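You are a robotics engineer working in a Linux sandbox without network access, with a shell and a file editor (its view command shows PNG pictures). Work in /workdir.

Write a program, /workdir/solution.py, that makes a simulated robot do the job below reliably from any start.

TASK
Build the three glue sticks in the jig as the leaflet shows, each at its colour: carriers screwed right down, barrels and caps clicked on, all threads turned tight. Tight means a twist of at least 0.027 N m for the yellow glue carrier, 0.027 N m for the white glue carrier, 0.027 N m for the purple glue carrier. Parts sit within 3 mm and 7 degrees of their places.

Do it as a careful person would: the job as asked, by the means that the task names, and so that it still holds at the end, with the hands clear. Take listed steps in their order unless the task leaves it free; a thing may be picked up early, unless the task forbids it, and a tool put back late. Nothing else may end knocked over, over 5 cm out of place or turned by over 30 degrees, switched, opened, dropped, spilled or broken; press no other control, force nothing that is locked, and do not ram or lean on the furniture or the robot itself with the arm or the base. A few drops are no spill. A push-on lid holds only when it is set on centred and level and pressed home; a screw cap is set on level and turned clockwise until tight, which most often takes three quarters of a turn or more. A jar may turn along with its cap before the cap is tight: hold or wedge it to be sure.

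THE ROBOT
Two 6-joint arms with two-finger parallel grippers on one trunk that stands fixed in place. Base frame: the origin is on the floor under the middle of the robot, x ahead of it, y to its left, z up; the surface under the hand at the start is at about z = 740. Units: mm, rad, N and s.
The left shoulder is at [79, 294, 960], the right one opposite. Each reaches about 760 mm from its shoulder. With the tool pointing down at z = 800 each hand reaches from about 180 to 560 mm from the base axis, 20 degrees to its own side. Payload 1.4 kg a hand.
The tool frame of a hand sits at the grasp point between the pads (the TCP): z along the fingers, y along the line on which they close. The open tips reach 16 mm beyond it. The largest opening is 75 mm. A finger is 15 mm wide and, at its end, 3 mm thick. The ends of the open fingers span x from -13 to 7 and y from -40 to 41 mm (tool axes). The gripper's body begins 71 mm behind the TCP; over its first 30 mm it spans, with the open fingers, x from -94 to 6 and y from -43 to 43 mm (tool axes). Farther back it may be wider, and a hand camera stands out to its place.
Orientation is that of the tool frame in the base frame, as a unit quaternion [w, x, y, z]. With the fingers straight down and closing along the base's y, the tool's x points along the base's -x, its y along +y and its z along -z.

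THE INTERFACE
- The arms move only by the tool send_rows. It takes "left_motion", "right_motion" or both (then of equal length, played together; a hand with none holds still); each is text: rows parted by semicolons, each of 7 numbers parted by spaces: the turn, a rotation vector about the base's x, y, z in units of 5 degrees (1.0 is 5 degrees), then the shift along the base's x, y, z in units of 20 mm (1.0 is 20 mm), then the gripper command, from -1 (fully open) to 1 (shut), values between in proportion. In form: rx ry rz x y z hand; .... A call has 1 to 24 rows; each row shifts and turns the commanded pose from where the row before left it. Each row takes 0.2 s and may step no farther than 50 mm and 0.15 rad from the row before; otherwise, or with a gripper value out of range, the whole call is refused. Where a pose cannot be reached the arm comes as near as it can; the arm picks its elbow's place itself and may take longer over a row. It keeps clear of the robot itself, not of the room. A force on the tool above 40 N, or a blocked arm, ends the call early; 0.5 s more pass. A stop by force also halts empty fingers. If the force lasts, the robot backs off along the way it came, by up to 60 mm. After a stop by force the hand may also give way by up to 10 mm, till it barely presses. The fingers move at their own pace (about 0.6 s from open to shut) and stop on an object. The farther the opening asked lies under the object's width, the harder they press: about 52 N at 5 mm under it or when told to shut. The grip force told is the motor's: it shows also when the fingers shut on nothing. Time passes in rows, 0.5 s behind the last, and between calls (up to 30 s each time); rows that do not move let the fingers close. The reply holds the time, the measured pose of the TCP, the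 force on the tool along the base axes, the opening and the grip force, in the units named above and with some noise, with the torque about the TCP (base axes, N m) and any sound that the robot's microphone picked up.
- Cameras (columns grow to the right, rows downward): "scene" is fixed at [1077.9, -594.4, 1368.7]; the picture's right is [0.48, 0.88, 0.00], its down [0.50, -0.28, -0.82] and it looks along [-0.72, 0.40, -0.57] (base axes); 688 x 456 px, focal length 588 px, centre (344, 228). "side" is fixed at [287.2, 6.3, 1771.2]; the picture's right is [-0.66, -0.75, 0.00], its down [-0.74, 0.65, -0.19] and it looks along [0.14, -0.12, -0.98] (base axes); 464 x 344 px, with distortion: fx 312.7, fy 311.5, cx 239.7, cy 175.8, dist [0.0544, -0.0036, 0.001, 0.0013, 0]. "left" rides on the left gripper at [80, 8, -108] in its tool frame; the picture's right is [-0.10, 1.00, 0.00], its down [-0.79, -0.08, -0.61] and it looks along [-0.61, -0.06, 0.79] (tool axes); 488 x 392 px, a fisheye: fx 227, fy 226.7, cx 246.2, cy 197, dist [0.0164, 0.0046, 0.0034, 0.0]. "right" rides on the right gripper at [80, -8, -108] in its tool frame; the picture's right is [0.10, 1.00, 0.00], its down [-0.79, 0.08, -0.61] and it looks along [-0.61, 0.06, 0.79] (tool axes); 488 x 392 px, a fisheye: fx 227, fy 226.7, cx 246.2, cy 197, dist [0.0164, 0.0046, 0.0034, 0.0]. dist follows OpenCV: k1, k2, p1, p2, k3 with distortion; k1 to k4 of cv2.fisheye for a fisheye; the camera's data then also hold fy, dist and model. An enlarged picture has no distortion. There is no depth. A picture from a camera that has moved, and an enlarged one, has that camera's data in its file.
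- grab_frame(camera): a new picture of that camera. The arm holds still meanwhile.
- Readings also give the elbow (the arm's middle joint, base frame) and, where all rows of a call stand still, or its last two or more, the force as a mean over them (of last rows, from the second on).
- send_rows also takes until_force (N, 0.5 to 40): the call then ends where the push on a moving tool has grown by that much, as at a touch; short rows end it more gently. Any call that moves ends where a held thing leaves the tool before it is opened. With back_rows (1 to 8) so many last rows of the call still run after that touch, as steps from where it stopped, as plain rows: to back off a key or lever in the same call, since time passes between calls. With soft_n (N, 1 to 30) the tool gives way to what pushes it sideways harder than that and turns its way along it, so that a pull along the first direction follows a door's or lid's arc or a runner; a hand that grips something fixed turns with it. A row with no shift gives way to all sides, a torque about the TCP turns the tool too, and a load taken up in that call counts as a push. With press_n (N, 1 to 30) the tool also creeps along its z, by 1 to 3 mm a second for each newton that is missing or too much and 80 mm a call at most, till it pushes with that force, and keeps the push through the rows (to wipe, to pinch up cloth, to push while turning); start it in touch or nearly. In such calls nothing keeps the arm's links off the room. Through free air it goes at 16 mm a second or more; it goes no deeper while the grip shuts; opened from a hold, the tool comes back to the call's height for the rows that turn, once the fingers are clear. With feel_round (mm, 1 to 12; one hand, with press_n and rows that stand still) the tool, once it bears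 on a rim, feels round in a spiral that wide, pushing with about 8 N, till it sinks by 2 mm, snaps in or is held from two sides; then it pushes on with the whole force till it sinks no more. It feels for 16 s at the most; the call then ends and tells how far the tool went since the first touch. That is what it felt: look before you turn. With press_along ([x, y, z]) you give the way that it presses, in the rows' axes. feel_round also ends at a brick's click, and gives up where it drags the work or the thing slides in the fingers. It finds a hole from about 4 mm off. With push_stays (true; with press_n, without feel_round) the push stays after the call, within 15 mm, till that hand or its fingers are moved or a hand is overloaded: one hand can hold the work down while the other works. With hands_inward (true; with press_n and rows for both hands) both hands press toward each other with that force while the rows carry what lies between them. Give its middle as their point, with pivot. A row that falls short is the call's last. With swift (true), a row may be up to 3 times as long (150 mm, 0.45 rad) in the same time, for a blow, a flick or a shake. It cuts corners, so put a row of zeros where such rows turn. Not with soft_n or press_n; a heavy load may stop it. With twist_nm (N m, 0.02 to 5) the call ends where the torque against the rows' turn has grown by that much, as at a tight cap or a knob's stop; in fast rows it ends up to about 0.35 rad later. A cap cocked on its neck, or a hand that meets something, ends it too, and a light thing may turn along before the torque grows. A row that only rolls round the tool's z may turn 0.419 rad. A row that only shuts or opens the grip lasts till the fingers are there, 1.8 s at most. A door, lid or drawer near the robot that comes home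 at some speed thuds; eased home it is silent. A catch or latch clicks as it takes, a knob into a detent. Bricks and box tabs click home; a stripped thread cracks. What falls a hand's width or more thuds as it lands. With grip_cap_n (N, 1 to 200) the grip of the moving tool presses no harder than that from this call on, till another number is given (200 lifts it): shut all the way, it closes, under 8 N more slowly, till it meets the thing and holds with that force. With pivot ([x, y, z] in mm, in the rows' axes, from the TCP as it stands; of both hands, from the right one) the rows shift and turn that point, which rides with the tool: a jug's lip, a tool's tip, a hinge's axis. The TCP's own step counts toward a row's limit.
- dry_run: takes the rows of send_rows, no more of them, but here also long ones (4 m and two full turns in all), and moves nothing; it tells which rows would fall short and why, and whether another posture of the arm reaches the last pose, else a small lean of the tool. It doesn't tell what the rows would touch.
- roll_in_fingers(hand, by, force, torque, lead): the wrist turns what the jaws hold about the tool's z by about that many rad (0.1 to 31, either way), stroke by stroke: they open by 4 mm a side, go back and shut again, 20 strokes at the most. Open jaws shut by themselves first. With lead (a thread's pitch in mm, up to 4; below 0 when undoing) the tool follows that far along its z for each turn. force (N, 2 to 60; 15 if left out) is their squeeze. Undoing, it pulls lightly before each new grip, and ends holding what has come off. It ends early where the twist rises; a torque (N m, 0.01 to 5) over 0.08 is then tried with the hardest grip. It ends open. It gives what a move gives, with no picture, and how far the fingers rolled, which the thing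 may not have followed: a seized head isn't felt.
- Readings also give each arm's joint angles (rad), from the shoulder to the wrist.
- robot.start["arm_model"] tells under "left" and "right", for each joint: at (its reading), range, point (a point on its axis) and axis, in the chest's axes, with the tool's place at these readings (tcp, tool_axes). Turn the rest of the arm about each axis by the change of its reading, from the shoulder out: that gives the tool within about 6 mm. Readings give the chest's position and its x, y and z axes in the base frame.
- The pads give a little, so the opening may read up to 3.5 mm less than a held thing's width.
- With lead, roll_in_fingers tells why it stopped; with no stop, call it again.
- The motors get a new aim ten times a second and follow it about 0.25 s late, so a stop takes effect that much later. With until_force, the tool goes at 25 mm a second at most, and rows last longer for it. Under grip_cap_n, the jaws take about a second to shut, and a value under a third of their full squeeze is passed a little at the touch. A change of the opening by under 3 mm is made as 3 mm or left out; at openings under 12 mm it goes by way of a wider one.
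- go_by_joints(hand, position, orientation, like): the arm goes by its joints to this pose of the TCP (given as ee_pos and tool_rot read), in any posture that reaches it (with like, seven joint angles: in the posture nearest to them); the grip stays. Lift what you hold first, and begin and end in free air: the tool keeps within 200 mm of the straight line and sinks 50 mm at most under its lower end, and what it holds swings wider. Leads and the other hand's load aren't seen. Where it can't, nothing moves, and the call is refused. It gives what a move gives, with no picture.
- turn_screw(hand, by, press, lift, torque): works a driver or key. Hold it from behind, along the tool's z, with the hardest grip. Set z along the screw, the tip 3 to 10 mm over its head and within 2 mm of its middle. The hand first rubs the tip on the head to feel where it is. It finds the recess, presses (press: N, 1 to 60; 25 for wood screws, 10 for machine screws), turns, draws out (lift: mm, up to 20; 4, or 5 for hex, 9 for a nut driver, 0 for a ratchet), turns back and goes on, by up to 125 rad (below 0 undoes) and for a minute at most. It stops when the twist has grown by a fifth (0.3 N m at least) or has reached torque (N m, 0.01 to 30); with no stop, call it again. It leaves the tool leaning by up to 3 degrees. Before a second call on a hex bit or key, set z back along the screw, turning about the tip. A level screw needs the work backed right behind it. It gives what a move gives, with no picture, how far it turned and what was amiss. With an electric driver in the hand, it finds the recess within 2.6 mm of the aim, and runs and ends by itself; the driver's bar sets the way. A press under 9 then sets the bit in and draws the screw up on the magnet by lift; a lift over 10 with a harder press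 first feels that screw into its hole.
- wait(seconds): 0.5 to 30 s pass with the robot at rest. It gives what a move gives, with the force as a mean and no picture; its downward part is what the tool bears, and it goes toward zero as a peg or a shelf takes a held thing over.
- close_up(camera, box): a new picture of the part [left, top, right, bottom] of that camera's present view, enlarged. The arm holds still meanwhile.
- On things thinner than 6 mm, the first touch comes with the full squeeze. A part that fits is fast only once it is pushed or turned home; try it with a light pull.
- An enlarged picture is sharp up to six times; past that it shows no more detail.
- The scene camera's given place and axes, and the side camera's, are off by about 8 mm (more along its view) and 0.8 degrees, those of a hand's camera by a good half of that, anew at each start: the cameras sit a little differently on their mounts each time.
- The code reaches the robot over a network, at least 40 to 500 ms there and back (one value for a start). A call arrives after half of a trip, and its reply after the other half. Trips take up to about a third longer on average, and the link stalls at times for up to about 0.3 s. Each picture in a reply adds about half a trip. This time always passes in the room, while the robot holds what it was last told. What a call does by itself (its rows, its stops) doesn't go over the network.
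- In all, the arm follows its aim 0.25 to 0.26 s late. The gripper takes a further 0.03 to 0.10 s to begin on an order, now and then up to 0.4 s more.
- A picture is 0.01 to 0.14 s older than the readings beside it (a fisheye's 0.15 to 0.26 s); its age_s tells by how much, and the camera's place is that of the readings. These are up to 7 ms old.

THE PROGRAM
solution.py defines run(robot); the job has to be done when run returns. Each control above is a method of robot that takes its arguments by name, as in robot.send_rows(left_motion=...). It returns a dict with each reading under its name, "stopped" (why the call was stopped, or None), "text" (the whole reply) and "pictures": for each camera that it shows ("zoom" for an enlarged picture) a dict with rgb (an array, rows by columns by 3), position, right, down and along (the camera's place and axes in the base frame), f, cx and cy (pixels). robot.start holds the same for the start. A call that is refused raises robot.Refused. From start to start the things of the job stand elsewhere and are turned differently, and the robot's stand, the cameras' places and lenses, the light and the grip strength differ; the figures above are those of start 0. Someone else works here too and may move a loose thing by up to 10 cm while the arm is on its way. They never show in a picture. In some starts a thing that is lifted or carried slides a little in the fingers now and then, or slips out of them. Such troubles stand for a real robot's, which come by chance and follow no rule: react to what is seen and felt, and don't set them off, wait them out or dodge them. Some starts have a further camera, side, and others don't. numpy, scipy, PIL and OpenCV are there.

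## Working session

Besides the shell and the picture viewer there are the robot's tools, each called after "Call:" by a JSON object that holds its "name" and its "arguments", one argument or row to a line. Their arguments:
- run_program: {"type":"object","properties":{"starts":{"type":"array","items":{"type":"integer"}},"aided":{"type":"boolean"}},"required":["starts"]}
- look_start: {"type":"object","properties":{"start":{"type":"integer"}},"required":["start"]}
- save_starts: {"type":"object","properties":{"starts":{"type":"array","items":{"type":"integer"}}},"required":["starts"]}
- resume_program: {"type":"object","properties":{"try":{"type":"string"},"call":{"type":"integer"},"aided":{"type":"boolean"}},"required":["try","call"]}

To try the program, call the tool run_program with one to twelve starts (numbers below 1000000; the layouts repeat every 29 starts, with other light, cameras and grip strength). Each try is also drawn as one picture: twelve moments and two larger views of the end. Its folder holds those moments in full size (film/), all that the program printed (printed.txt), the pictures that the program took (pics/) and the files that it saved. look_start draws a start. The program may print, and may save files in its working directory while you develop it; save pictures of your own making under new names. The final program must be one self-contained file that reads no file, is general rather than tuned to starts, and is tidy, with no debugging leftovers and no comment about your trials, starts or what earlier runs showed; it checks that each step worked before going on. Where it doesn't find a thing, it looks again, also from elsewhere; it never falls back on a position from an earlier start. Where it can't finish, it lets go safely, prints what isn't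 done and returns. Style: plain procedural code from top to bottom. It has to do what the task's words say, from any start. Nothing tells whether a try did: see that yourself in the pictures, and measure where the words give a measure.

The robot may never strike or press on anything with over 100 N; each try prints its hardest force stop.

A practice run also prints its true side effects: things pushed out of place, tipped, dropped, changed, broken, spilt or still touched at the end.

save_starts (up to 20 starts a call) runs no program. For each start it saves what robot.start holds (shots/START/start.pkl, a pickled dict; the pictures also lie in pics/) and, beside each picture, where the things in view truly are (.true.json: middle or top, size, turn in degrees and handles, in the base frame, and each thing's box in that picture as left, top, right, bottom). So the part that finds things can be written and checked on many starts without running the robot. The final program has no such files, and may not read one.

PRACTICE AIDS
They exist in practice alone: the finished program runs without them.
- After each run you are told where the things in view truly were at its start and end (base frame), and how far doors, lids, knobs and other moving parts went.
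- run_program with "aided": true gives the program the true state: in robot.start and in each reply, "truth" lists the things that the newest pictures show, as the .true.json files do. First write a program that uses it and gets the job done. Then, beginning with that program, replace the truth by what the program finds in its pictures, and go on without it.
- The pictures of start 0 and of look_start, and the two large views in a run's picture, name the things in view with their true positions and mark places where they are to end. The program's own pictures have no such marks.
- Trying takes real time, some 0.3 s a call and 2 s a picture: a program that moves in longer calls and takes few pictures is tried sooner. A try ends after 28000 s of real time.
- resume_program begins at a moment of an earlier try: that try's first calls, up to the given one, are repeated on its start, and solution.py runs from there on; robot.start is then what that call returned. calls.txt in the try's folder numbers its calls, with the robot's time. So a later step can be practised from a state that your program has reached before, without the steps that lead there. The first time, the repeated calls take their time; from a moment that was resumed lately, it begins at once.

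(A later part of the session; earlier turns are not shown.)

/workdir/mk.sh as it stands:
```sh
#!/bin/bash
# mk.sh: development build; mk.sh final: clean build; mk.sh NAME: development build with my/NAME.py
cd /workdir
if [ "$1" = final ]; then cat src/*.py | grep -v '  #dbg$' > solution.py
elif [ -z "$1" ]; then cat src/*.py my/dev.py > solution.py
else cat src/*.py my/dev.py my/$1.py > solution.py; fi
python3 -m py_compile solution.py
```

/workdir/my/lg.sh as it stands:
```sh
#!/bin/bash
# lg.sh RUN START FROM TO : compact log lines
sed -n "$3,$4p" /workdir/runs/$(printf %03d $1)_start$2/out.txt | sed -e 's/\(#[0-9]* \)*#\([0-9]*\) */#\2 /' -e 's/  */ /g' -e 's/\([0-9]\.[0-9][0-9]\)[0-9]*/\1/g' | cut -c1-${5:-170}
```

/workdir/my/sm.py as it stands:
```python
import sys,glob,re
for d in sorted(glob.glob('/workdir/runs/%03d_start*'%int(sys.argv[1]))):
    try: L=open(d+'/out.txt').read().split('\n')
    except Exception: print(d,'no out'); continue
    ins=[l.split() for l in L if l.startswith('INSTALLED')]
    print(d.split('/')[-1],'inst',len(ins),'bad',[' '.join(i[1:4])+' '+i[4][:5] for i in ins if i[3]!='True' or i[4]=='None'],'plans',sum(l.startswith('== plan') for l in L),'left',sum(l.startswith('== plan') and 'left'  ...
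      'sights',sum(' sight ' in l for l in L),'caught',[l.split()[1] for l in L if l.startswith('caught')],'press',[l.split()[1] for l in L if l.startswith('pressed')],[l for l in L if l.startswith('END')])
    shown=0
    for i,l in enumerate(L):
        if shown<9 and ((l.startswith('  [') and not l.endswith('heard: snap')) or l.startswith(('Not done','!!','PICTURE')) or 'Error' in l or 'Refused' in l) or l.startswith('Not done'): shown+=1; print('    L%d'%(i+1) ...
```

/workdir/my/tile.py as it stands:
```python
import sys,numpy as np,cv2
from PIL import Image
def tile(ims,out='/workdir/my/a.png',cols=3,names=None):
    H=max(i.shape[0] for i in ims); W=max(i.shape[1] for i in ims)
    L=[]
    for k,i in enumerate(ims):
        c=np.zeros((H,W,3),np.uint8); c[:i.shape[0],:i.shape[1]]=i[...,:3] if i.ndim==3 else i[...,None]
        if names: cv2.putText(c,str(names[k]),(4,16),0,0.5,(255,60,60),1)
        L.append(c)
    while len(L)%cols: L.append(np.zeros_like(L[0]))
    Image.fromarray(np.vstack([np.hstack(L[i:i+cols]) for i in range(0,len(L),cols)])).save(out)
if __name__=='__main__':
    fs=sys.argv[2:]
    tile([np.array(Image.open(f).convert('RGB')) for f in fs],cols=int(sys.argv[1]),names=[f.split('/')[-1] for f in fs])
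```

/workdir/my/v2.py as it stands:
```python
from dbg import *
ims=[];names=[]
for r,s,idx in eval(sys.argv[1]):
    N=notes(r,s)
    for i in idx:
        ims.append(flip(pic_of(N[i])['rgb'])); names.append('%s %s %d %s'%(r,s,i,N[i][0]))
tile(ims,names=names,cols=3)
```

```bash
cd /workdir && grep -v -E " sight |gauge|seen" runs/044_start10/out.txt | sed 's/  */ /g; s/T \[[^]]*\] //' | cut -c1-200 | head -40
```

```text
== plan knob yellow right [ 15. -11.23 -83.18 15. ] [ 412.61 -227.97 754.38] t 446.5
gripped knob yellow held [14.72 0. 6. ] ax [-84.92 -0. ] yaw 0.2 y 0.9764186572755591 opening 26.0
#12 lifted [15.02 0.2 4.59] ax [-85.12 -0.29] yaw 0.1 0.89
#13 lifted [14.77 0.18 4.92] ax [-84.76 -0.45] yaw 0.1 0.86
set down [ 413.33 -228.28 754.93] goal [ 412.61 -227.97 754.38] lean 80.7 steps 4 force 1.8 [-1.4 -0.3 1.5]
== plan knob yellow right [ 45. 96.48 -74.12 -45. ] [480.32 -43.06 746.11] t 527.1
== plan knob yellow right [ 45. 92.3 -83.18 -45. ] [ 416.99 -264.62 744.37] t 535.7
gripped knob yellow held [-13.89 -0. 19.65] ax [59.06 0. ] yaw -149.0 y -0.024598031129926312 opening 30.0
#18 lifted [-14.57 -0.08 19.27] ax [59.01 0.68] yaw -147.8 0.85
#19 lifted [-14.67 -0.09 19.39] ax [59.07 0.69] yaw -147.9 0.77
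set down [ 417.17 -264.72 746.01] goal [ 416.99 -264.62 744.37] lean 14.0 steps 4 force 0.2 [0.3 0. 2.6]
== plan knob yellow right [15. 7.66 0.12 15. ] [ 516.02 -217.11 753.54] t 584.9
gripped knob yellow held [ 3.75 -0. 24.15] ax [-14.59 0. ] yaw 0.1 y -0.018333359464008936 opening 25.8
#23 lifted [ 3.67 0.09 23.85] ax [-14.56 0.05] yaw -0.4 0.88
#24 lifted [ 3.62 0.04 23.99] ax [-14.64 0.13] yaw -1.2 0.88
#35 #36 free knob [ 0.18 -0.11 0.22] lean [-0.07 0. ] m 0.93 0.83
INSTALLED knob yellow True 0.22246500411642955
True
== plan knob purple left [ 25. -22.64 -39.53 25. ] [481.64 -47.72 743.93] t 625.0
gripped knob purple held [ 6.36 -0. 25.02] ax [-25.5 -0. ] yaw 60.2 y -0.03809530926326943 opening 25.8
#40 lifted [ 5.61 0.1 24.54] ax [-25.34 -0.57] yaw 62.6 0.88
#41 lifted [ 5.69 0.13 24.48] ax [-25.46 -0.58] yaw 62.6 0.89
set down [481.38 -47.76 740.06] goal [481.64 -47.72 743.93] lean 0.2 steps 7 force 0.9 [-2.8 0.6 3.7]
== plan knob purple right [15. 20.33 0.14 15. ] [ 516.38 -376.32 753.46] t 677.5
gripped knob purple held [ 4.09 -0. 24.89] ax [-14.98 -0. ] yaw -0.2 y -0.357927744217875 opening 26.0
#45 lifted [ 2.91 0.16 23.24] ax [-14.74 -0.48] yaw 3.5 0.93
#46 lifted [ 2.72 0.16 23.51] ax [-14.67 -0.49] yaw 3.7 0.88
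#67 #68 free knob [-0.19 0.45 0.36] lean [0.03 0.16] m 0.92 0.82
INSTALLED knob purple True 0.3553863892644813
True
END real 269 cpu 63 sim 735 calls 155
```

```bash
cd /workdir && cp -r src my/src_44 && ./mk.sh && du -sh runs && df -h . | tail -1
```

```text
22G	runs
/dev/vda        252G   24G   58G  30% /
```

Call:
{"name": "run_program", "arguments": {
  "starts": [209,210,211,212,213,214,215,216,217,218,219,220]
}}

```text
start 209: the program ran to its end; ended at 1927 s after 1166 calls; force stops 0; side effects: none; picture: runs/045_start209/film.png
truly, at the start (base frame, mm): yellow twist knob middle [472.0, 179.0, 774.0], turned -108.0 degrees; yellow glue core middle [524.0, 83.0, 778.0], turned -108.0 degrees; white twist knob middle [448.0, 108.0, 774.0], turned -108.0 degrees; white glue core middle [571.0, 225.0, 778.0], turned -108.0 degrees; purple twist knob middle [495.0, 250.0, 774.0], turned -108.0 degrees; purple glue core middle [548.0, 154.0, 778.0], turned -108.0 degrees; yellow glue carrier middle [372.0, 133.0, 750.0], turned -108.0 degrees; yellow stick barrel middle [527.0, -457.0, 786.0], turned -82.0 degrees; yellow sample cap middle [424.0, -548.0, 758.0], turned -82.0 degrees; white glue carrier middle [396.0, 204.0, 750.0], turned -108.0 degrees; white stick barrel middle [516.0, -383.0, 786.0], turned -82.0 degrees; white sample cap middle [402.0, -400.0, 758.0], turned -82.0 degrees; purple glue carrier middle [420.0, 275.0, 750.0], turned -108.0 degrees; purple stick barrel middle [538.0, -532.0, 786.0], turned -82.0 degrees; purple sample cap middle [413.0, -474.0, 758.0], turned -82.0 degrees; kitting tray middle [468.0, -466.0, 745.0], turned -82.0 degrees
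truly, at the end (base frame, mm): yellow twist knob middle [520.0, -71.0, 782.0], turned -150.0 degrees; yellow glue core middle [519.0, -70.0, 818.0], turned -133.0 degrees; white twist knob middle [520.0, -150.0, 783.0], turned -150.0 degrees; white glue core middle [519.0, -150.0, 818.0], turned -154.0 degrees; purple twist knob middle [519.0, -230.0, 783.0], turned -150.0 degrees; purple glue core middle [519.0, -230.0, 818.0], turned -157.0 degrees; yellow glue carrier middle [520.0, -71.0, 778.0], turned 43.0 degrees; yellow stick barrel middle [520.0, -71.0, 808.0], turned -35.0 degrees; yellow sample cap middle [520.0, -71.0, 850.0], turned -20.0 degrees; white glue carrier middle [520.0, -150.0, 778.0], turned 29.0 degrees; white stick barrel middle [520.0, -150.0, 808.0], turned -53.0 degrees; white sample cap middle [520.0, -150.0, 851.0], turned -46.0 degrees; purple glue carrier middle [519.0, -230.0, 778.0], turned 6.0 degrees; purple stick barrel middle [519.0, -230.0, 808.0], turned -46.0 degrees; purple sample cap middle [519.0, -230.0, 851.0], turned -46.0 degrees; kitting tray middle [468.0, -466.0, 745.0], turned -82.0 degrees

start 210: the program ran to its end; ended at 2019 s after 1187 calls; force stops 0; side effects: none; picture: runs/045_start210/film.png
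truly, at the start (base frame, mm): yellow twist knob middle [491.0, 112.0, 774.0], turned -100.0 degrees; yellow glue core middle [557.0, 25.0, 778.0], turned -100.0 degrees; white twist knob middle [479.0, 38.0, 774.0], turned -100.0 degrees; white glue core middle [583.0, 173.0, 778.0], turned -100.0 degrees; purple twist knob middle [504.0, 186.0, 774.0], turned -100.0 degrees; purple glue core middle [570.0, 99.0, 778.0], turned -100.0 degrees; yellow glue carrier middle [400.0, 52.0, 750.0], turned -100.0 degrees; yellow stick barrel middle [589.0, -516.0, 786.0], turned -122.0 degrees; yellow sample cap middle [452.0, -519.0, 758.0], turned -122.0 degrees; white glue carrier middle [412.0, 126.0, 750.0], turned -100.0 degrees; white stick barrel middle [629.0, -453.0, 786.0], turned -122.0 degrees; white sample cap middle [532.0, -392.0, 758.0], turned -122.0 degrees; purple glue carrier middle [425.0, 200.0, 750.0], turned -100.0 degrees; purple stick barrel middle [550.0, -580.0, 786.0], turned -122.0 degrees; purple sample cap middle [492.0, -456.0, 758.0], turned -122.0 degrees; kitting tray middle [539.0, -485.0, 745.0], turned -122.0 degrees
truly, at the end (base frame, mm): yellow twist knob middle [570.0, -120.0, 783.0], turned -151.0 degrees; yellow glue core middle [570.0, -120.0, 818.0], turned -136.0 degrees; white twist knob middle [570.0, -200.0, 783.0], turned -149.0 degrees; white glue core middle [570.0, -200.0, 818.0], turned -157.0 degrees; purple twist knob middle [569.0, -280.0, 783.0], turned -150.0 degrees; purple glue core middle [569.0, -280.0, 818.0], turned -157.0 degrees; yellow glue carrier middle [570.0, -120.0, 778.0], turned 53.0 degrees; yellow stick barrel middle [570.0, -120.0, 808.0], turned -82.0 degrees; yellow sample cap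 middle [570.0, -120.0, 851.0], turned -74.0 degrees; white glue carrier middle [570.0, -200.0, 778.0], turned 42.0 degrees; white stick barrel middle [570.0, -200.0, 808.0], turned -95.0 degrees; white sample cap middle [570.0, -200.0, 851.0], turned -99.0 degrees; purple glue carrier middle [569.0, -280.0, 778.0], turned 32.0 degrees; purple stick barrel middle [569.0, -280.0, 808.0], turned -90.0 degrees; purple sample cap middle [569.0, -280.0, 851.0], turned -99.0 degrees; kitting tray middle [539.0, -485.0, 745.0], turned -122.0 degrees

start 211: the program ran to its end; ended at 2088 s after 1255 calls; force stops 0; side effects: none; picture: runs/045_start211/film.png
truly, at the start (base frame, mm): yellow twist knob middle [493.0, 174.0, 774.0], turned -81.0 degrees; yellow glue core middle [583.0, 112.0, 778.0], turned -81.0 degrees; white twist knob middle [504.0, 100.0, 774.0], turned -81.0 degrees; white glue core middle [561.0, 260.0, 778.0], turned -81.0 degrees; purple twist knob middle [482.0, 248.0, 774.0], turned -81.0 degrees; purple glue core middle [572.0, 186.0, 778.0], turned -81.0 degrees; yellow glue carrier middle [425.0, 88.0, 750.0], turned -81.0 degrees; yellow stick barrel middle [539.0, -386.0, 786.0], turned -95.0 degrees; yellow sample cap middle [418.0, -452.0, 758.0], turned -95.0 degrees; white glue carrier middle [414.0, 162.0, 750.0], turned -81.0 degrees; white stick barrel middle [545.0, -312.0, 786.0], turned -95.0 degrees; white sample cap middle [431.0, -302.0, 758.0], turned -95.0 degrees; purple glue carrier middle [402.0, 236.0, 750.0], turned -81.0 degrees; purple stick barrel middle [533.0, -461.0, 786.0], turned -95.0 degrees; purple sample cap middle [424.0, -377.0, 758.0], turned -95.0 degrees; kitting tray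 middle [479.0, -381.0, 745.0], turned -95.0 degrees
truly, at the end (base frame, mm): yellow twist knob middle [570.0, -20.0, 783.0], turned -149.0 degrees; yellow glue core middle [570.0, -21.0, 818.0], turned -107.0 degrees; white twist knob middle [569.0, -100.0, 783.0], turned -90.0 degrees; white glue core middle [569.0, -101.0, 818.0], turned -126.0 degrees; purple twist knob middle [569.0, -180.0, 783.0], turned -150.0 degrees; purple glue core middle [570.0, -181.0, 818.0], turned -127.0 degrees; yellow glue carrier middle [570.0, -20.0, 778.0], turned 81.0 degrees; yellow stick barrel middle [570.0, -20.0, 808.0], turned -54.0 degrees; yellow sample cap middle [570.0, -20.0, 851.0], turned -42.0 degrees; white glue carrier middle [569.0, -100.0, 778.0], turned 68.0 degrees; white stick barrel middle [569.0, -100.0, 808.0], turned -70.0 degrees; white sample cap middle [569.0, -100.0, 851.0], turned -73.0 degrees; purple glue carrier middle [569.0, -180.0, 778.0], turned 50.0 degrees; purple stick barrel middle [569.0, -180.0, 808.0], turned -62.0 degrees; purple sample cap middle [569.0, -180.0, 851.0], turned -68.0 degrees; kitting tray middle [479.0, -381.0, 745.0], turned -95.0 degrees

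start 212: the program ran to its end; ended at 1714 s after 1031 calls; force stops 0; side effects: none; picture: runs/045_start212/film.png
truly, at the start (base frame, mm): yellow twist knob middle [385.0, 181.0, 774.0], turned -96.0 degrees; yellow glue core middle [457.0, 98.0, 778.0], turned -96.0 degrees; white twist knob middle [377.0, 106.0, 774.0], turned -96.0 degrees; white glue core middle [473.0, 247.0, 778.0], turned -96.0 degrees; purple twist knob middle [394.0, 256.0, 774.0], turned -96.0 degrees; purple glue core middle [465.0, 172.0, 778.0], turned -96.0 degrees; yellow glue carrier middle [298.0, 115.0, 750.0], turned -96.0 degrees; yellow stick barrel middle [476.0, -391.0, 786.0], turned -75.0 degrees; yellow sample cap middle [385.0, -493.0, 758.0], turned -75.0 degrees; white glue carrier middle [306.0, 190.0, 750.0], turned -96.0 degrees; white stick barrel middle [457.0, -319.0, 786.0], turned -75.0 degrees; white sample cap middle [346.0, -348.0, 758.0], turned -75.0 degrees; purple glue carrier middle [314.0, 264.0, 750.0], turned -96.0 degrees; purple stick barrel middle [496.0, -464.0, 786.0], turned -75.0 degrees; purple sample cap middle [365.0, -421.0, 758.0], turned -75.0 degrees; kitting tray middle [418.0, -407.0, 745.0], turned -75.0 degrees
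truly, at the end (base frame, mm): yellow twist knob middle [470.0, -20.0, 783.0], turned -90.0 degrees; yellow glue core middle [470.0, -21.0, 818.0], turned -107.0 degrees; white twist knob middle [470.0, -100.0, 783.0], turned -150.0 degrees; white glue core middle [469.0, -100.0, 818.0], turned -148.0 degrees; purple twist knob middle [470.0, -180.0, 783.0], turned 150.0 degrees; purple glue core middle [469.0, -180.0, 818.0], turned -147.0 degrees; yellow glue carrier middle [470.0, -20.0, 778.0], turned 57.0 degrees; yellow stick barrel middle [470.0, -20.0, 808.0], turned -27.0 degrees; yellow sample cap middle [470.0, -20.0, 851.0], turned -7.0 degrees; white glue carrier middle [470.0, -100.0, 778.0], turned 29.0 degrees; white stick barrel middle [470.0, -100.0, 808.0], turned -44.0 degrees; white sample cap middle [470.0, -100.0, 851.0], turned -37.0 degrees; purple glue carrier middle [470.0, -180.0, 778.0], turned 18.0 degrees; purple stick barrel middle [469.0, -180.0, 808.0], turned -35.0 degrees; purple sample cap middle [469.0, -180.0, 851.0], turned -36.0 degrees; kitting tray middle [418.0, -407.0, 745.0], turned -75.0 degrees

start 213: the program ran to its end; ended at 1838 s after 1116 calls; force stops 0; side effects: none; picture: runs/045_start213/film.png
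truly, at the start (base frame, mm): yellow twist knob middle [514.0, 17.0, 774.0], turned -113.0 degrees; yellow glue core middle [558.0, -84.0, 778.0], turned -113.0 degrees; white twist knob middle [484.0, -52.0, 774.0], turned -113.0 degrees; white glue core middle [617.0, 54.0, 778.0], turned -113.0 degrees; purple twist knob middle [543.0, 86.0, 774.0], turned -113.0 degrees; purple glue core middle [587.0, -15.0, 778.0], turned -113.0 degrees; yellow glue carrier middle [411.0, -21.0, 750.0], turned -113.0 degrees; yellow stick barrel middle [548.0, -598.0, 786.0], turned -94.0 degrees; yellow sample cap middle [428.0, -664.0, 758.0], turned -94.0 degrees; white glue carrier middle [440.0, 48.0, 750.0], turned -113.0 degrees; white stick barrel middle [554.0, -523.0, 786.0], turned -94.0 degrees; white sample cap middle [439.0, -514.0, 758.0], turned -94.0 degrees; purple glue carrier middle [469.0, 117.0, 750.0], turned -113.0 degrees; purple stick barrel middle [543.0, -673.0, 786.0], turned -94.0 degrees; purple sample cap middle [433.0, -589.0, 758.0], turned -94.0 degrees; kitting tray middle [514.0, 17.0, 745.0], turned -113.0 degrees
truly, at the end (base frame, mm): yellow twist knob middle [520.0, -220.0, 783.0], turned -151.0 degrees; yellow glue core middle [520.0, -220.0, 818.0], turned -126.0 degrees; white twist knob middle [519.0, -300.0, 783.0], turned -151.0 degrees; white glue core middle [519.0, -301.0, 818.0], turned -169.0 degrees; purple twist knob middle [520.0, -380.0, 783.0], turned -151.0 degrees; purple glue core middle [519.0, -381.0, 818.0], turned -132.0 degrees; yellow glue carrier middle [520.0, -220.0, 778.0], turned 36.0 degrees; yellow stick barrel middle [520.0, -220.0, 808.0], turned -52.0 degrees; yellow sample cap middle [520.0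, -220.0, 851.0], turned -39.0 degrees; white glue carrier middle [519.0, -300.0, 778.0], turned 23.0 degrees; white stick barrel middle [519.0, -300.0, 808.0], turned -70.0 degrees; white sample cap middle [519.0, -300.0, 851.0], turned -64.0 degrees; purple glue carrier middle [520.0, -380.0, 778.0], turned 10.0 degrees; purple stick barrel middle [520.0, -380.0, 808.0], turned -66.0 degrees; purple sample cap middle [520.0, -380.0, 851.0], turned -66.0 degrees; kitting tray middle [488.0, -593.0, 745.0], turned -94.0 degrees

start 214: the program ran to its end; ended at 2443 s after 1242 calls; force stops 0; side effects: none; picture: runs/045_start214/film.png
truly, at the start (base frame, mm): yellow twist knob middle [501.0, 216.0, 774.0], turned -104.0 degrees; yellow glue core middle [560.0, 124.0, 778.0], turned -104.0 degrees; white twist knob middle [482.0, 144.0, 774.0], turned -104.0 degrees; white glue core middle [597.0, 269.0, 778.0], turned -104.0 degrees; purple twist knob middle [519.0, 289.0, 774.0], turned -104.0 degrees; purple glue core middle [578.0, 196.0, 778.0], turned -104.0 degrees; yellow glue carrier middle [405.0, 163.0, 750.0], turned -104.0 degrees; yellow stick barrel middle [570.0, -413.0, 786.0], turned -88.0 degrees; yellow sample cap middle [457.0, -492.0, 758.0], turned -88.0 degrees; white glue carrier middle [423.0, 236.0, 750.0], turned -104.0 degrees; white stick barrel middle [567.0, -338.0, 786.0], turned -88.0 degrees; white sample cap middle [452.0, -342.0, 758.0], turned -88.0 degrees; purple glue carrier middle [442.0, 309.0, 750.0], turned -104.0 degrees; purple stick barrel middle [572.0, -488.0, 786.0], turned -88.0 degrees; purple sample cap middle [455.0, -417.0, 758.0], turned -88.0 degrees; kitting tray middle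 [501.0, 216.0, 745.0], turned -104.0 degrees
truly, at the end (base frame, mm): yellow twist knob middle [570.0, -20.0, 782.0], turned -151.0 degrees; yellow glue core middle [569.0, -21.0, 818.0], turned -141.0 degrees; white twist knob middle [551.0, -88.0, 772.0], turned -128.0 degrees; white glue core middle [597.0, 269.0, 778.0], turned -104.0 degrees; purple twist knob middle [569.0, -180.0, 783.0], turned -150.0 degrees; purple glue core middle [569.0, -181.0, 818.0], turned -149.0 degrees; yellow glue carrier middle [570.0, -20.0, 778.0], turned 50.0 degrees; yellow stick barrel middle [569.0, -20.0, 808.0], turned -46.0 degrees; yellow sample cap middle [569.0, -20.0, 850.0], turned -32.0 degrees; white glue carrier middle [555.0, -90.0, 771.0], turned 53.0 degrees; white stick barrel middle [567.0, -338.0, 786.0], turned -88.0 degrees; white sample cap middle [453.0, -342.0, 758.0], turned -88.0 degrees; purple glue carrier middle [569.0, -180.0, 778.0], turned 31.0 degrees; purple stick barrel middle [569.0, -181.0, 808.0], turned -53.0 degrees; purple sample cap middle [569.0, -181.0, 851.0], turned -58.0 degrees; kitting tray middle [510.0, -415.0, 745.0], turned -88.0 degrees

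start 215: the program ran to its end; ended at 1929 s after 1084 calls; force stops 0; side effects: none; picture: runs/045_start215/film.png
truly, at the start (base frame, mm): yellow twist knob middle [339.0, 198.0, 774.0], turned -95.0 degrees; yellow glue core middle [413.0, 116.0, 778.0], turned -95.0 degrees; white twist knob middle [333.0, 123.0, 774.0], turned -95.0 degrees; white glue core middle [425.0, 266.0, 778.0], turned -95.0 degrees; purple twist knob middle [346.0, 273.0, 774.0], turned -95.0 degrees; purple glue core middle [419.0, 191.0, 778.0], turned -95.0 degrees; yellow glue carrier middle [253.0, 130.0, 750.0], turned -95.0 degrees; yellow stick barrel middle [447.0, -415.0, 786.0], turned -88.0 degrees; yellow sample cap middle [335.0, -493.0, 758.0], turned -88.0 degrees; white glue carrier middle [260.0, 205.0, 750.0], turned -95.0 degrees; white stick barrel middle [445.0, -340.0, 786.0], turned -88.0 degrees; white sample cap middle [330.0, -344.0, 758.0], turned -88.0 degrees; purple glue carrier middle [266.0, 280.0, 750.0], turned -95.0 degrees; purple stick barrel middle [450.0, -490.0, 786.0], turned -88.0 degrees; purple sample cap middle [332.0, -418.0, 758.0], turned -88.0 degrees; kitting tray middle [387.0, -417.0, 745.0], turned -88.0 degrees
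truly, at the end (base frame, mm): yellow twist knob middle [420.0, -20.0, 783.0], turned -90.0 degrees; yellow glue core middle [420.0, -20.0, 818.0], turned -106.0 degrees; white twist knob middle [420.0, -100.0, 782.0], turned -150.0 degrees; white glue core middle [419.0, -100.0, 818.0], turned -159.0 degrees; purple twist knob middle [420.0, -180.0, 783.0], turned 149.0 degrees; purple glue core middle [420.0, -181.0, 818.0], turned -154.0 degrees; yellow glue carrier middle [420.0, -20.0, 778.0], turned 56.0 degrees; yellow stick barrel middle [420.0, -20.0, 808.0], turned -33.0 degrees; yellow sample cap middle [420.0, -20.0, 851.0], turned -22.0 degrees; white glue carrier middle [420.0, -100.0, 778.0], turned 45.0 degrees; white stick barrel middle [420.0, -100.0, 808.0], turned -51.0 degrees; white sample cap middle [420.0, -100.0, 851.0], turned -49.0 degrees; purple glue carrier middle [420.0, -180.0, 778.0], turned 69.0 degrees; purple stick barrel middle [420.0, -180.0, 808.0], turned -42.0 degrees; purple sample cap middle [420.0, -180.0, 851.0], turned -41.0 degrees; kitting tray middle [387.0, -417.0, 745.0], turned -88.0 degrees

start 216: the program ran to its end; ended at 21 s after 17 calls; force stops 0; side effects: none; picture: runs/045_start216/film.png
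truly, at the start (base frame, mm): yellow twist knob middle [492.0, 181.0, 774.0], turned -109.0 degrees; yellow glue core middle [544.0, 84.0, 778.0], turned -109.0 degrees; white twist knob middle [468.0, 110.0, 774.0], turned -109.0 degrees; white glue core middle [592.0, 226.0, 778.0], turned -109.0 degrees; purple twist knob middle [516.0, 252.0, 774.0], turned -109.0 degrees; purple glue core middle [568.0, 155.0, 778.0], turned -109.0 degrees; yellow glue carrier middle [392.0, 136.0, 750.0], turned -109.0 degrees; yellow stick barrel middle [513.0, -413.0, 786.0], turned -89.0 degrees; yellow sample cap middle [400.0, -491.0, 758.0], turned -89.0 degrees; white glue carrier middle [416.0, 207.0, 750.0], turned -109.0 degrees; white stick barrel middle [511.0, -338.0, 786.0], turned -89.0 degrees; white sample cap middle [396.0, -341.0, 758.0], turned -89.0 degrees; purple glue carrier middle [440.0, 278.0, 750.0], turned -109.0 degrees; purple stick barrel middle [515.0, -488.0, 786.0], turned -89.0 degrees; purple sample cap middle [398.0, -416.0, 758.0], turned -89.0 degrees; kitting tray middle [453.0, -414.0, 745.0], turned -89.0 degrees
truly, at the end (base frame, mm): yellow twist knob middle [492.0, 181.0, 774.0], turned -109.0 degrees; yellow glue core middle [544.0, 84.0, 778.0], turned -109.0 degrees; white twist knob middle [468.0, 110.0, 774.0], turned -109.0 degrees; white glue core middle [592.0, 226.0, 778.0], turned -109.0 degrees; purple twist knob middle [516.0, 252.0, 774.0], turned -109.0 degrees; purple glue core middle [568.0, 155.0, 778.0], turned -109.0 degrees; yellow glue carrier middle [392.0, 136.0, 750.0], turned -109.0 degrees; yellow stick barrel middle [513.0, -413.0, 786.0], turned -89.0 degrees; yellow sample cap middle [400.0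, -491.0, 758.0], turned -89.0 degrees; white glue carrier middle [416.0, 207.0, 750.0], turned -109.0 degrees; white stick barrel middle [511.0, -338.0, 786.0], turned -89.0 degrees; white sample cap middle [396.0, -341.0, 758.0], turned -89.0 degrees; purple glue carrier middle [440.0, 278.0, 750.0], turned -109.0 degrees; purple stick barrel middle [515.0, -488.0, 786.0], turned -89.0 degrees; purple sample cap middle [398.0, -416.0, 758.0], turned -89.0 degrees; kitting tray middle [453.0, -414.0, 745.0], turned -89.0 degrees

start 217: the program ran to its end; ended at 1952 s after 1234 calls; force stops 0; side effects: none; picture: runs/045_start217/film.png
truly, at the start (base frame, mm): yellow twist knob middle [541.0, 173.0, 774.0], turned -109.0 degrees; yellow glue core middle [591.0, 76.0, 778.0], turned -109.0 degrees; white twist knob middle [516.0, 103.0, 774.0], turned -109.0 degrees; white glue core middle [641.0, 217.0, 778.0], turned -109.0 degrees; purple twist knob middle [566.0, 244.0, 774.0], turned -109.0 degrees; purple glue core middle [616.0, 147.0, 778.0], turned -109.0 degrees; yellow glue carrier middle [440.0, 129.0, 750.0], turned -109.0 degrees; yellow stick barrel middle [578.0, -401.0, 786.0], turned -80.0 degrees; yellow sample cap middle [479.0, -496.0, 758.0], turned -80.0 degrees; white glue carrier middle [465.0, 200.0, 750.0], turned -109.0 degrees; white stick barrel middle [564.0, -328.0, 786.0], turned -80.0 degrees; white sample cap middle [451.0, -348.0, 758.0], turned -80.0 degrees; purple glue carrier middle [490.0, 271.0, 750.0], turned -109.0 degrees; purple stick barrel middle [592.0, -475.0, 786.0], turned -80.0 degrees; purple sample cap middle [465.0, -422.0, 758.0], turned -80.0 degrees; kitting tray middle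 [519.0, -412.0, 745.0], turned -80.0 degrees
truly, at the end (base frame, mm): yellow twist knob middle [570.0, -20.0, 783.0], turned -149.0 degrees; yellow glue core middle [570.0, -20.0, 818.0], turned -130.0 degrees; white twist knob middle [570.0, -100.0, 783.0], turned -149.0 degrees; white glue core middle [569.0, -100.0, 818.0], turned -149.0 degrees; purple twist knob middle [570.0, -180.0, 783.0], turned -150.0 degrees; purple glue core middle [569.0, -181.0, 818.0], turned -151.0 degrees; yellow glue carrier middle [570.0, -20.0, 778.0], turned 50.0 degrees; yellow stick barrel middle [570.0, -20.0, 808.0], turned -37.0 degrees; yellow sample cap middle [570.0, -20.0, 851.0], turned -24.0 degrees; white glue carrier middle [570.0, -100.0, 778.0], turned 35.0 degrees; white stick barrel middle [570.0, -100.0, 808.0], turned -54.0 degrees; white sample cap middle [570.0, -100.0, 851.0], turned -52.0 degrees; purple glue carrier middle [570.0, -180.0, 778.0], turned 15.0 degrees; purple stick barrel middle [570.0, -180.0, 808.0], turned -44.0 degrees; purple sample cap middle [570.0, -180.0, 851.0], turned -45.0 degrees; kitting tray middle [519.0, -412.0, 745.0], turned -80.0 degrees

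start 218: the program ran to its end; ended at 2654 s after 1378 calls; force stops 0; side effects: none; picture: runs/045_start218/film.png
truly, at the start (base frame, mm): yellow twist knob middle [516.0, 172.0, 774.0], turned -86.0 degrees; yellow glue core middle [601.0, 103.0, 778.0], turned -86.0 degrees; white twist knob middle [521.0, 98.0, 774.0], turned -86.0 degrees; white glue core middle [591.0, 252.0, 778.0], turned -86.0 degrees; purple twist knob middle [511.0, 247.0, 774.0], turned -86.0 degrees; purple glue core middle [596.0, 177.0, 778.0], turned -86.0 degrees; yellow glue carrier middle [441.0, 92.0, 750.0], turned -86.0 degrees; yellow stick barrel middle [553.0, -456.0, 786.0], turned -89.0 degrees; yellow sample cap middle [440.0, -534.0, 758.0], turned -89.0 degrees; white glue carrier middle [436.0, 167.0, 750.0], turned -86.0 degrees; white stick barrel middle [551.0, -381.0, 786.0], turned -89.0 degrees; white sample cap middle [436.0, -384.0, 758.0], turned -89.0 degrees; purple glue carrier middle [431.0, 242.0, 750.0], turned -86.0 degrees; purple stick barrel middle [555.0, -531.0, 786.0], turned -89.0 degrees; purple sample cap middle [438.0, -459.0, 758.0], turned -89.0 degrees; kitting tray middle [516.0, 172.0, 745.0], turned -86.0 degrees
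truly, at the end (base frame, mm): yellow twist knob middle [569.0, -70.0, 782.0], turned -150.0 degrees; yellow glue core middle [569.0, -70.0, 818.0], turned -108.0 degrees; white twist knob middle [569.0, -150.0, 782.0], turned 150.0 degrees; white glue core middle [569.0, -150.0, 818.0], turned -136.0 degrees; purple twist knob middle [570.0, -230.0, 783.0], turned -150.0 degrees; purple glue core middle [569.0, -230.0, 818.0], turned -143.0 degrees; yellow glue carrier middle [569.0, -70.0, 778.0], turned 71.0 degrees; yellow stick barrel middle [569.0, -70.0, 808.0], turned -46.0 degrees; yellow sample cap middle [569.0, -70.0, 850.0], turned -32.0 degrees; white glue carrier middle [569.0, -150.0, 778.0], turned 58.0 degrees; white stick barrel middle [569.0, -150.0, 808.0], turned -62.0 degrees; white sample cap middle [569.0, -150.0, 851.0], turned -59.0 degrees; purple stick barrel middle [570.0, -230.0, 808.0], turned -54.0 degrees; purple sample cap middle [570.0, -230.0, 851.0], turned -56.0 degrees; kitting tray middle [493.0, -458.0, 745.0], turned -89.0 degrees

start 219: the program ran to its end; ended at 1614 s after 990 calls; force stops 0; side effects: none; picture: runs/045_start219/film.png
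truly, at the start (base frame, mm): yellow twist knob middle [523.0, 0.0, 774.0], turned -97.0 degrees; yellow glue core middle [594.0, -83.0, 778.0], turned -97.0 degrees; white twist knob middle [514.0, -74.0, 774.0], turned -97.0 degrees; white glue core middle [611.0, 66.0, 778.0], turned -97.0 degrees; purple twist knob middle [531.0, 75.0, 774.0], turned -97.0 degrees; purple glue core middle [602.0, -9.0, 778.0], turned -97.0 degrees; yellow glue carrier middle [435.0, -65.0, 750.0], turned -97.0 degrees; yellow stick barrel middle [536.0, -535.0, 786.0], turned -66.0 degrees; yellow sample cap middle [461.0, -650.0, 758.0], turned -66.0 degrees; white glue carrier middle [443.0, 10.0, 750.0], turned -97.0 degrees; white stick barrel middle [506.0, -466.0, 786.0], turned -66.0 degrees; white sample cap middle [400.0, -513.0, 758.0], turned -66.0 degrees; purple glue carrier middle [452.0, 84.0, 750.0], turned -97.0 degrees; purple stick barrel middle [566.0, -603.0, 786.0], turned -66.0 degrees; purple sample cap middle [431.0, -581.0, 758.0], turned -66.0 degrees; kitting tray middle [523.0, 0.0, 745.0], turned -97.0 degrees
truly, at the end (base frame, mm): yellow twist knob middle [520.0, -170.0, 782.0], turned -150.0 degrees; yellow glue core middle [521.0, -170.0, 818.0], turned -101.0 degrees; white twist knob middle [520.0, -250.0, 782.0], turned -150.0 degrees; white glue core middle [520.0, -250.0, 818.0], turned -145.0 degrees; purple twist knob middle [520.0, -330.0, 783.0], turned -150.0 degrees; purple glue core middle [520.0, -331.0, 818.0], turned -128.0 degrees; yellow glue carrier middle [520.0, -170.0, 778.0], turned 67.0 degrees; yellow stick barrel middle [520.0, -170.0, 808.0], turned -22.0 degrees; yellow sample cap middle [520.0, -171.0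, 851.0], turned -9.0 degrees; white glue carrier middle [520.0, -250.0, 778.0], turned 51.0 degrees; white stick barrel middle [520.0, -250.0, 808.0], turned -39.0 degrees; white sample cap middle [520.0, -250.0, 850.0], turned -27.0 degrees; purple glue carrier middle [520.0, -330.0, 778.0], turned 33.0 degrees; purple stick barrel middle [520.0, -330.0, 808.0], turned -38.0 degrees; purple sample cap middle [519.0, -330.0, 851.0], turned -32.0 degrees; kitting tray middle [481.0, -559.0, 745.0], turned -66.0 degrees

start 220: the program ran to its end; ended at 1655 s after 1037 calls; force stops 0; side effects: none; picture: runs/045_start220/film.png
truly, at the start (base frame, mm): yellow twist knob middle [483.0, 76.0, 774.0], turned -104.0 degrees; yellow glue core middle [542.0, -16.0, 778.0], turned -104.0 degrees; white twist knob middle [465.0, 4.0, 774.0], turned -104.0 degrees; white glue core middle [579.0, 129.0, 778.0], turned -104.0 degrees; purple twist knob middle [502.0, 149.0, 774.0], turned -104.0 degrees; purple glue core middle [561.0, 56.0, 778.0], turned -104.0 degrees; yellow glue carrier middle [387.0, 23.0, 750.0], turned -104.0 degrees; yellow stick barrel middle [525.0, -535.0, 786.0], turned -96.0 degrees; yellow sample cap middle [403.0, -597.0, 758.0], turned -96.0 degrees; white glue carrier middle [406.0, 96.0, 750.0], turned -104.0 degrees; white stick barrel middle [533.0, -460.0, 786.0], turned -96.0 degrees; white sample cap middle [419.0, -448.0, 758.0], turned -96.0 degrees; purple glue carrier middle [424.0, 169.0, 750.0], turned -104.0 degrees; purple stick barrel middle [518.0, -609.0, 786.0], turned -96.0 degrees; purple sample cap middle [411.0, -523.0, 758.0], turned -96.0 degrees; kitting tray middle [466.0, -528.0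, 745.0], turned -96.0 degrees
truly, at the end (base frame, mm): yellow twist knob middle [520.0, -120.0, 783.0], turned -150.0 degrees; yellow glue core middle [520.0, -120.0, 818.0], turned -114.0 degrees; white twist knob middle [520.0, -200.0, 782.0], turned -151.0 degrees; white glue core middle [520.0, -200.0, 818.0], turned -167.0 degrees; purple twist knob middle [520.0, -281.0, 783.0], turned -150.0 degrees; purple glue core middle [519.0, -281.0, 818.0], turned -162.0 degrees; yellow glue carrier middle [520.0, -120.0, 778.0], turned 52.0 degrees; yellow stick barrel middle [520.0, -120.0, 808.0], turned -47.0 degrees; yellow sample cap middle [520.0, -120.0, 851.0], turned -36.0 degrees; white glue carrier middle [520.0, -200.0, 778.0], turned 38.0 degrees; white stick barrel middle [520.0, -200.0, 808.0], turned -67.0 degrees; white sample cap middle [520.0, -200.0, 851.0], turned -61.0 degrees; purple glue carrier middle [520.0, -281.0, 778.0], turned 25.0 degrees; purple stick barrel middle [520.0, -281.0, 808.0], turned -57.0 degrees; purple sample cap middle [520.0, -281.0, 851.0], turned -59.0 degrees; kitting tray middle [466.0, -528.0, 745.0], turned -96.0 degrees
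```

```bash
cd /workdir; python3 my/sm.py 45 200
```

```text
045_start209 inst 15 bad [] plans 22 left 7 sights 165 caught [] press ['21', '18', '27', '21', '27', '18'] ['END real 1871 cpu 126 sim 1927 calls 1166']
045_start210 inst 15 bad [] plans 21 left 6 sights 169 caught [] press ['18', '15', '24', '24', '21', '24'] ['END real 1987 cpu 127 sim 2019 calls 1187']
    L214 !! not gripped
045_start211 inst 15 bad [] plans 22 left 7 sights 160 caught [] press ['24', '24', '18', '24', '24', '24'] ['END real 2062 cpu 132 sim 2088 calls 1255']
045_start212 inst 15 bad [] plans 21 left 5 sights 133 caught [] press ['21', '27', '24', '12', '12', '15'] ['END real 1682 cpu 114 sim 1714 calls 1031']
    L128 !! not gripped
045_start213 inst 15 bad [] plans 17 left 2 sights 150 caught [] press ['24', '24', '18', '21', '24', '21'] ['END real 1840 cpu 133 sim 1838 calls 1116']
045_start214 inst 12 bad ['carrier white False None'] plans 35 left 8 sights 134 caught ['cap'] press ['24', '18', '15', '24'] ['END real 2285 cpu 299 sim 2443 calls 1242']
    L236  [591 1170s] send_rows r {} [570.5, -94.0, 798.8] F [-0.1, -0.3, 0.4] op 0.0 20.5 stopped in row 12 (right hand): the held thing left the tool; the commanded pose is now the measured one stopped in ro
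    L241 !! lost carrier white [ 550.18 -118.16 835.08] 38.0
    L243 !! no plan
    L248 !! not gripped
    L472 !! gone ('carrier', 'white')
    L473  [1096 2159s] send_rows r {} [446.0, -468.0, 966.9] F [4.6, -2.8, 1.6] op 75.0 0.0 right hand out of reach, approached as far as the arm can: row 10 (row 10: joint 4 at its end (1 is at the shoulder);
    L477 !! gone ('carrier', 'white')
    L481 !! gone ('carrier', 'white')
    L489 !! gone ('carrier', 'white')
    L535 Not done on the white stick: carrier, core, barrel, cap.
045_start215 inst 15 bad [] plans 20 left 4 sights 162 caught [] press ['15', '21', '21', '21', '15', '24'] ['END real 1882 cpu 120 sim 1929 calls 1084']
    L461 !! not gripped
045_start216 inst 0 bad [] plans 0 left 0 sights 0 caught [] press [] ['END real 19 cpu 3 sim 21 calls 17']
    L2 Not done on the yellow stick: knob, carrier, core, barrel, cap.
    L3 Not done on the white stick: knob, carrier, core, barrel, cap.
    L4 Not done on the purple stick: knob, carrier, core, barrel, cap.
045_start217 inst 15 bad [] plans 22 left 7 sights 189 caught [] press ['27', '18', '18', '27', '18', '30'] ['END real 2011 cpu 139 sim 1952 calls 1234']
045_start218 inst 15 bad [] plans 25 left 10 sights 198 caught ['cap', 'cap'] press ['30', '15', '18', '24', '27', '24'] ['END real 2526 cpu 189 sim 2654 calls 1378']
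    L27  [77 140s] send_rows l {} [468.1, -112.3, 789.5] F [0.0, -1.2, 0.1] op 14.3 0.0 stopped in row 9 (left hand): the held thing left the tool; the commanded pose is now the measured one stopped in row 9 
    L28 !! lost knob white [ 458.69 -103.42 781.65] 0.0
045_start219 inst 15 bad [] plans 17 left 2 sights 146 caught [] press ['15', '24', '18', '21', '12', '12'] ['END real 1685 cpu 125 sim 1614 calls 990']
045_start220 inst 15 bad [] plans 18 left 3 sights 160 caught [] press ['21', '27', '18', '15', '15', '24'] ['END real 1682 cpu 115 sim 1655 calls 1037']
```

```bash
cd /workdir && cat runs/045_start216/out.txt | head; cut -c1-150 runs/045_start216/calls_full.txt; ls runs/045_start216/pics; echo; bash my/lg.sh 45 214 213 250 190
```

```text
mount right 0.9690721649484536 [-2.22 -2.34  1.27]
Not done on the yellow stick: knob, carrier, core, barrel, cap.
Not done on the white stick: knob, carrier, core, barrel, cap.
Not done on the purple stick: knob, carrier, core, barrel, cap.
END real 19 cpu 3 sim 21 calls 17
  [1 4s] send_rows l {} [186.2, 573.2, 1000.3] F [-0.2, -2.6, -1.8] T [0.03, 0.01, 0.04] op 75.0 0.0  
  [2 6s] send_rows r {} [409.8, -185.4, 973.5] F [-1.8, -0.5, -1.0] T [0.03, 0.01, 0.03] op 75.0 0.0  
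  [3 7s] send_rows r {} [411.0, -184.8, 973.6] F [-1.2, -0.4, -1.7] T [-0.01, -0.01, 0.02] op 60.0 0.1  
  [4 8s] send_rows r {} [411.0, -184.8, 973.7] F [-2.4, -0.6, -0.8] T [-0.02, -0.02, 0.02] op 60.0 0.0  
  [8 11s] send_rows r {} [409.6, -244.0, 992.1] F [0.5, 0.6, -0.7] T [-0.02, 0.01, -0.02] op 60.0 0.0  
  [11 13s] send_rows r {} [375.4, -126.1, 1004.1] F [-1.5, -1.2, -1.0] T [0.03, 0.01, 0.0] op 60.0 0.0  
  [14 16s] send_rows r {} [440.2, -181.7, 944.0] F [-2.1, -0.3, -0.8] T [0.0, 0.01, 0.04] op 60.0 0.0  
  [17 21s] send_rows r {} [187.9, -573.2, 1000.2] F [-1.8, 2.1, -1.7] T [0.0, -0.01, 0.0] op 60.0 0.0  
000_left.json
000_left.png
000_right.json
000_right.png
000_scene.json
000_scene.png
000_side.json
000_side.png
006_zoom.json
006_zoom.png
007_right.json
007_right.png
008_zoom.json
008_zoom.png
010_right.json
010_right.png
011_zoom.json
011_zoom.png
014_right.json
014_right.png
015_zoom.json
015_zoom.png
017_right.json
017_right.png
018_zoom.json
018_zoom.png

 start [1.12 0.13 0.14]
#210 free carrier [-0.13 -0.76 38.8 ] lean [0.24 0.47] m 0.97 0.88
 start [ 0.62 1.54 -1.07]
#212 free carrier [-0.25 -0.22 36.66] lean [0.03 0.29] m 0.97 0.88
 start [ 1.48 -0.7 -1.05]
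#214 free carrier [-0.33 -0.75 34.82] lean [0.04 0.42] m 0.96 0.82
 start [1.05 0.2 0.85]
#216 free carrier [-0.23 -0.52 32.66] lean [0.13 0.38] m 0.96 0.89
 start [ 0.5 -0.34 -0.85]
#218 free carrier [-0.22 0.18 30.41] lean [-0.04 0.22] m 0.96 0.84
 start [ 1.17 0.2 -1.65]
#220 free carrier [-0.13 -0.08 28.46] lean [0.28 0.31] m 0.96 0.91
 start [ 0.46 0.15 -0.17]
#222 free carrier [-0.38 -0.88 26.86] lean [0.1 0.44] m 0.96 0.87
 start [ 1.55 1.41 -0.33]
#224 free carrier [-0.34 -0.43 24.59] lean [0.19 0.35] m 0.96 0.87
 start [ 0.98 -1.3 0.18]
#226 free carrier [-0.38 -0.8 22.78] lean [-0.05 0.46] m 0.96 0.86
 start [1.42 0.91 1.19]
#228 free carrier [-0.3 -1.21 20.92] lean [0.2 0.45] m 0.96 0.78
 start [-0.03 -0.45 -0.99]
#230 free carrier [-0.38 -0.91 20.32] lean [0.03 0.33] m 0.95 0.77
 start [1.34 0.11 0.09]
 [591 1170s] send_rows r {} [570.5, -94.0, 798.8] F [-0.1, -0.3, 0.4] T [0.0, -0.04, -0.01] op 0.0 20.5 stopped in row 12 (right hand): the held thing left the tool; the commanded pose is no
#232 free carrier [ 2.47 3.16 20.38] lean [ 0.01 -0.01] m 0.83 0.25
#234 free carrier [ 1.06 -0.2 35.93] lean [-0.06 0.01] m 0.87 0.31
#236 free carrier [-1.23 0.5 28.29] lean [ 0.03 -0.16] m 0.88 0.16
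INSTALLED carrier white False None
!! lost carrier white [ 550.18 -118.16 835.08] 38.0
#245 seen right [('carrier', 'white', 28, [693.0, -241.0, 757.0, 85])]
!! no plan
CHECKPOINT carrier_purple call 610
== plan carrier purple left [ 20. 1.73 -40.41 20. ] [475.7 -53.89 741.15] t 1187.2
#246 seen left [('carrier', 'purple', 50, [441.0, 313.0, 743.0])]
#247 gauge carrier [442.29 302.87 746.72] ax [ 0.03 -0.05] yaw -0.0 0.02
!! not gripped
#256 seen right [('carrier', 'purple', 48, [414.0, 240.0, 743.0]), ('core', 'purple', 76, [585.0, 204.0, 744.0]), ('core', 'white', 75, [604.0, 278.0, 744.0]), ('core', 'yellow', 78, [564.0,
== plan carrier purple left [ 20. -9.65 -40.41 20. ] [475.7 -53.89 741.15] t 1237.2
```

```bash
cd /workdir/my && python3 - <<'E'
from dbg import *
from PIL import Image
f='/workdir/runs/045_start216/pics/'
names=['000_scene','007_right','008_zoom','010_right','011_zoom','018_zoom']
tile([np.array(Image.open(f+n+'.png').convert('RGB')) for n in names],names=names,cols=3)
E
cp a.png b.png; python3 v2.py "[(45,214,[228,230,232,234,236,238])]"; grep -E "^  \[(58[0-9]|59[0-6]) " ../runs/045_start214/calls_full.txt | cut -c1-150
```

```text
  [580 1138s] send_rows r {} [564.6, -93.6, 795.4] F [1.8, 1.5, 0.6] T [0.01, 0.01, 0.0] op 38.0 0.1  
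  [581 1142s] send_rows r {} [569.2, -102.2, 794.7] F [4.5, 0.0, -1.2] T [0.01, 0.03, 0.02] op 38.0 0.1  
  [583 1146s] send_rows r {'grip_cap_n': 9} [570.3, -102.4, 796.2] F [-4.3, -1.3, 0.0] T [0.01, -0.05, 0.01] op 23.4 10.2  
  [584 1149s] send_rows r {} [565.1, -99.1, 794.4] F [-4.7, -1.9, 1.1] T [-0.01, -0.1, 0.1] op 23.8 8.5  
  [585 1153s] send_rows r {} [564.3, -92.2, 793.9] F [-2.6, -4.0, 1.2] T [-0.05, 0.0, 0.15] op 23.8 10.5  
  [586 1155s] send_rows r {} [564.6, -92.6, 794.2] F [0.3, 0.2, 0.8] T [-0.01, 0.03, -0.01] op 37.8 0.2  
  [587 1159s] send_rows r {} [570.5, -101.5, 794.8] F [4.1, -0.1, -1.1] T [0.01, 0.03, 0.01] op 37.8 0.0  
  [589 1162s] send_rows r {'grip_cap_n': 9} [570.8, -101.5, 796.4] F [-4.1, -1.5, 0.2] T [0.02, -0.01, 0.04] op 23.8 10.1  
  [590 1166s] send_rows r {} [570.6, -96.2, 797.7] F [6.1, 2.0, 0.2] T [0.02, -0.05, 0.09] op 23.2 5.9  
  [591 1170s] send_rows r {} [570.5, -94.0, 798.8] F [-0.1, -0.3, 0.4] T [0.0, -0.04, -0.01] op 0.0 20.5 stopped in row 12 (right hand): the held thin
  [592 1171s] send_rows r {} [569.5, -94.5, 798.8] F [-3.2, -2.2, 0.8] T [0.02, -0.06, 0.0] op 38.0 0.1  
  [593 1176s] send_rows r {} [557.0, -101.9, 798.7] F [4.4, 0.1, -0.4] T [0.02, -0.02, 0.01] op 38.0 0.1  
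  [595 1177s] send_rows r {} [556.9, -101.9, 798.7] F [3.2, 0.7, -1.3] T [-0.04, 0.01, 0.03] op 38.0 0.1  
  [596 1179s] send_rows r {} [557.5, -101.3, 807.7] F [0.8, 0.0, -0.8] T [-0.01, -0.06, -0.01] op 38.0 0.2  
```

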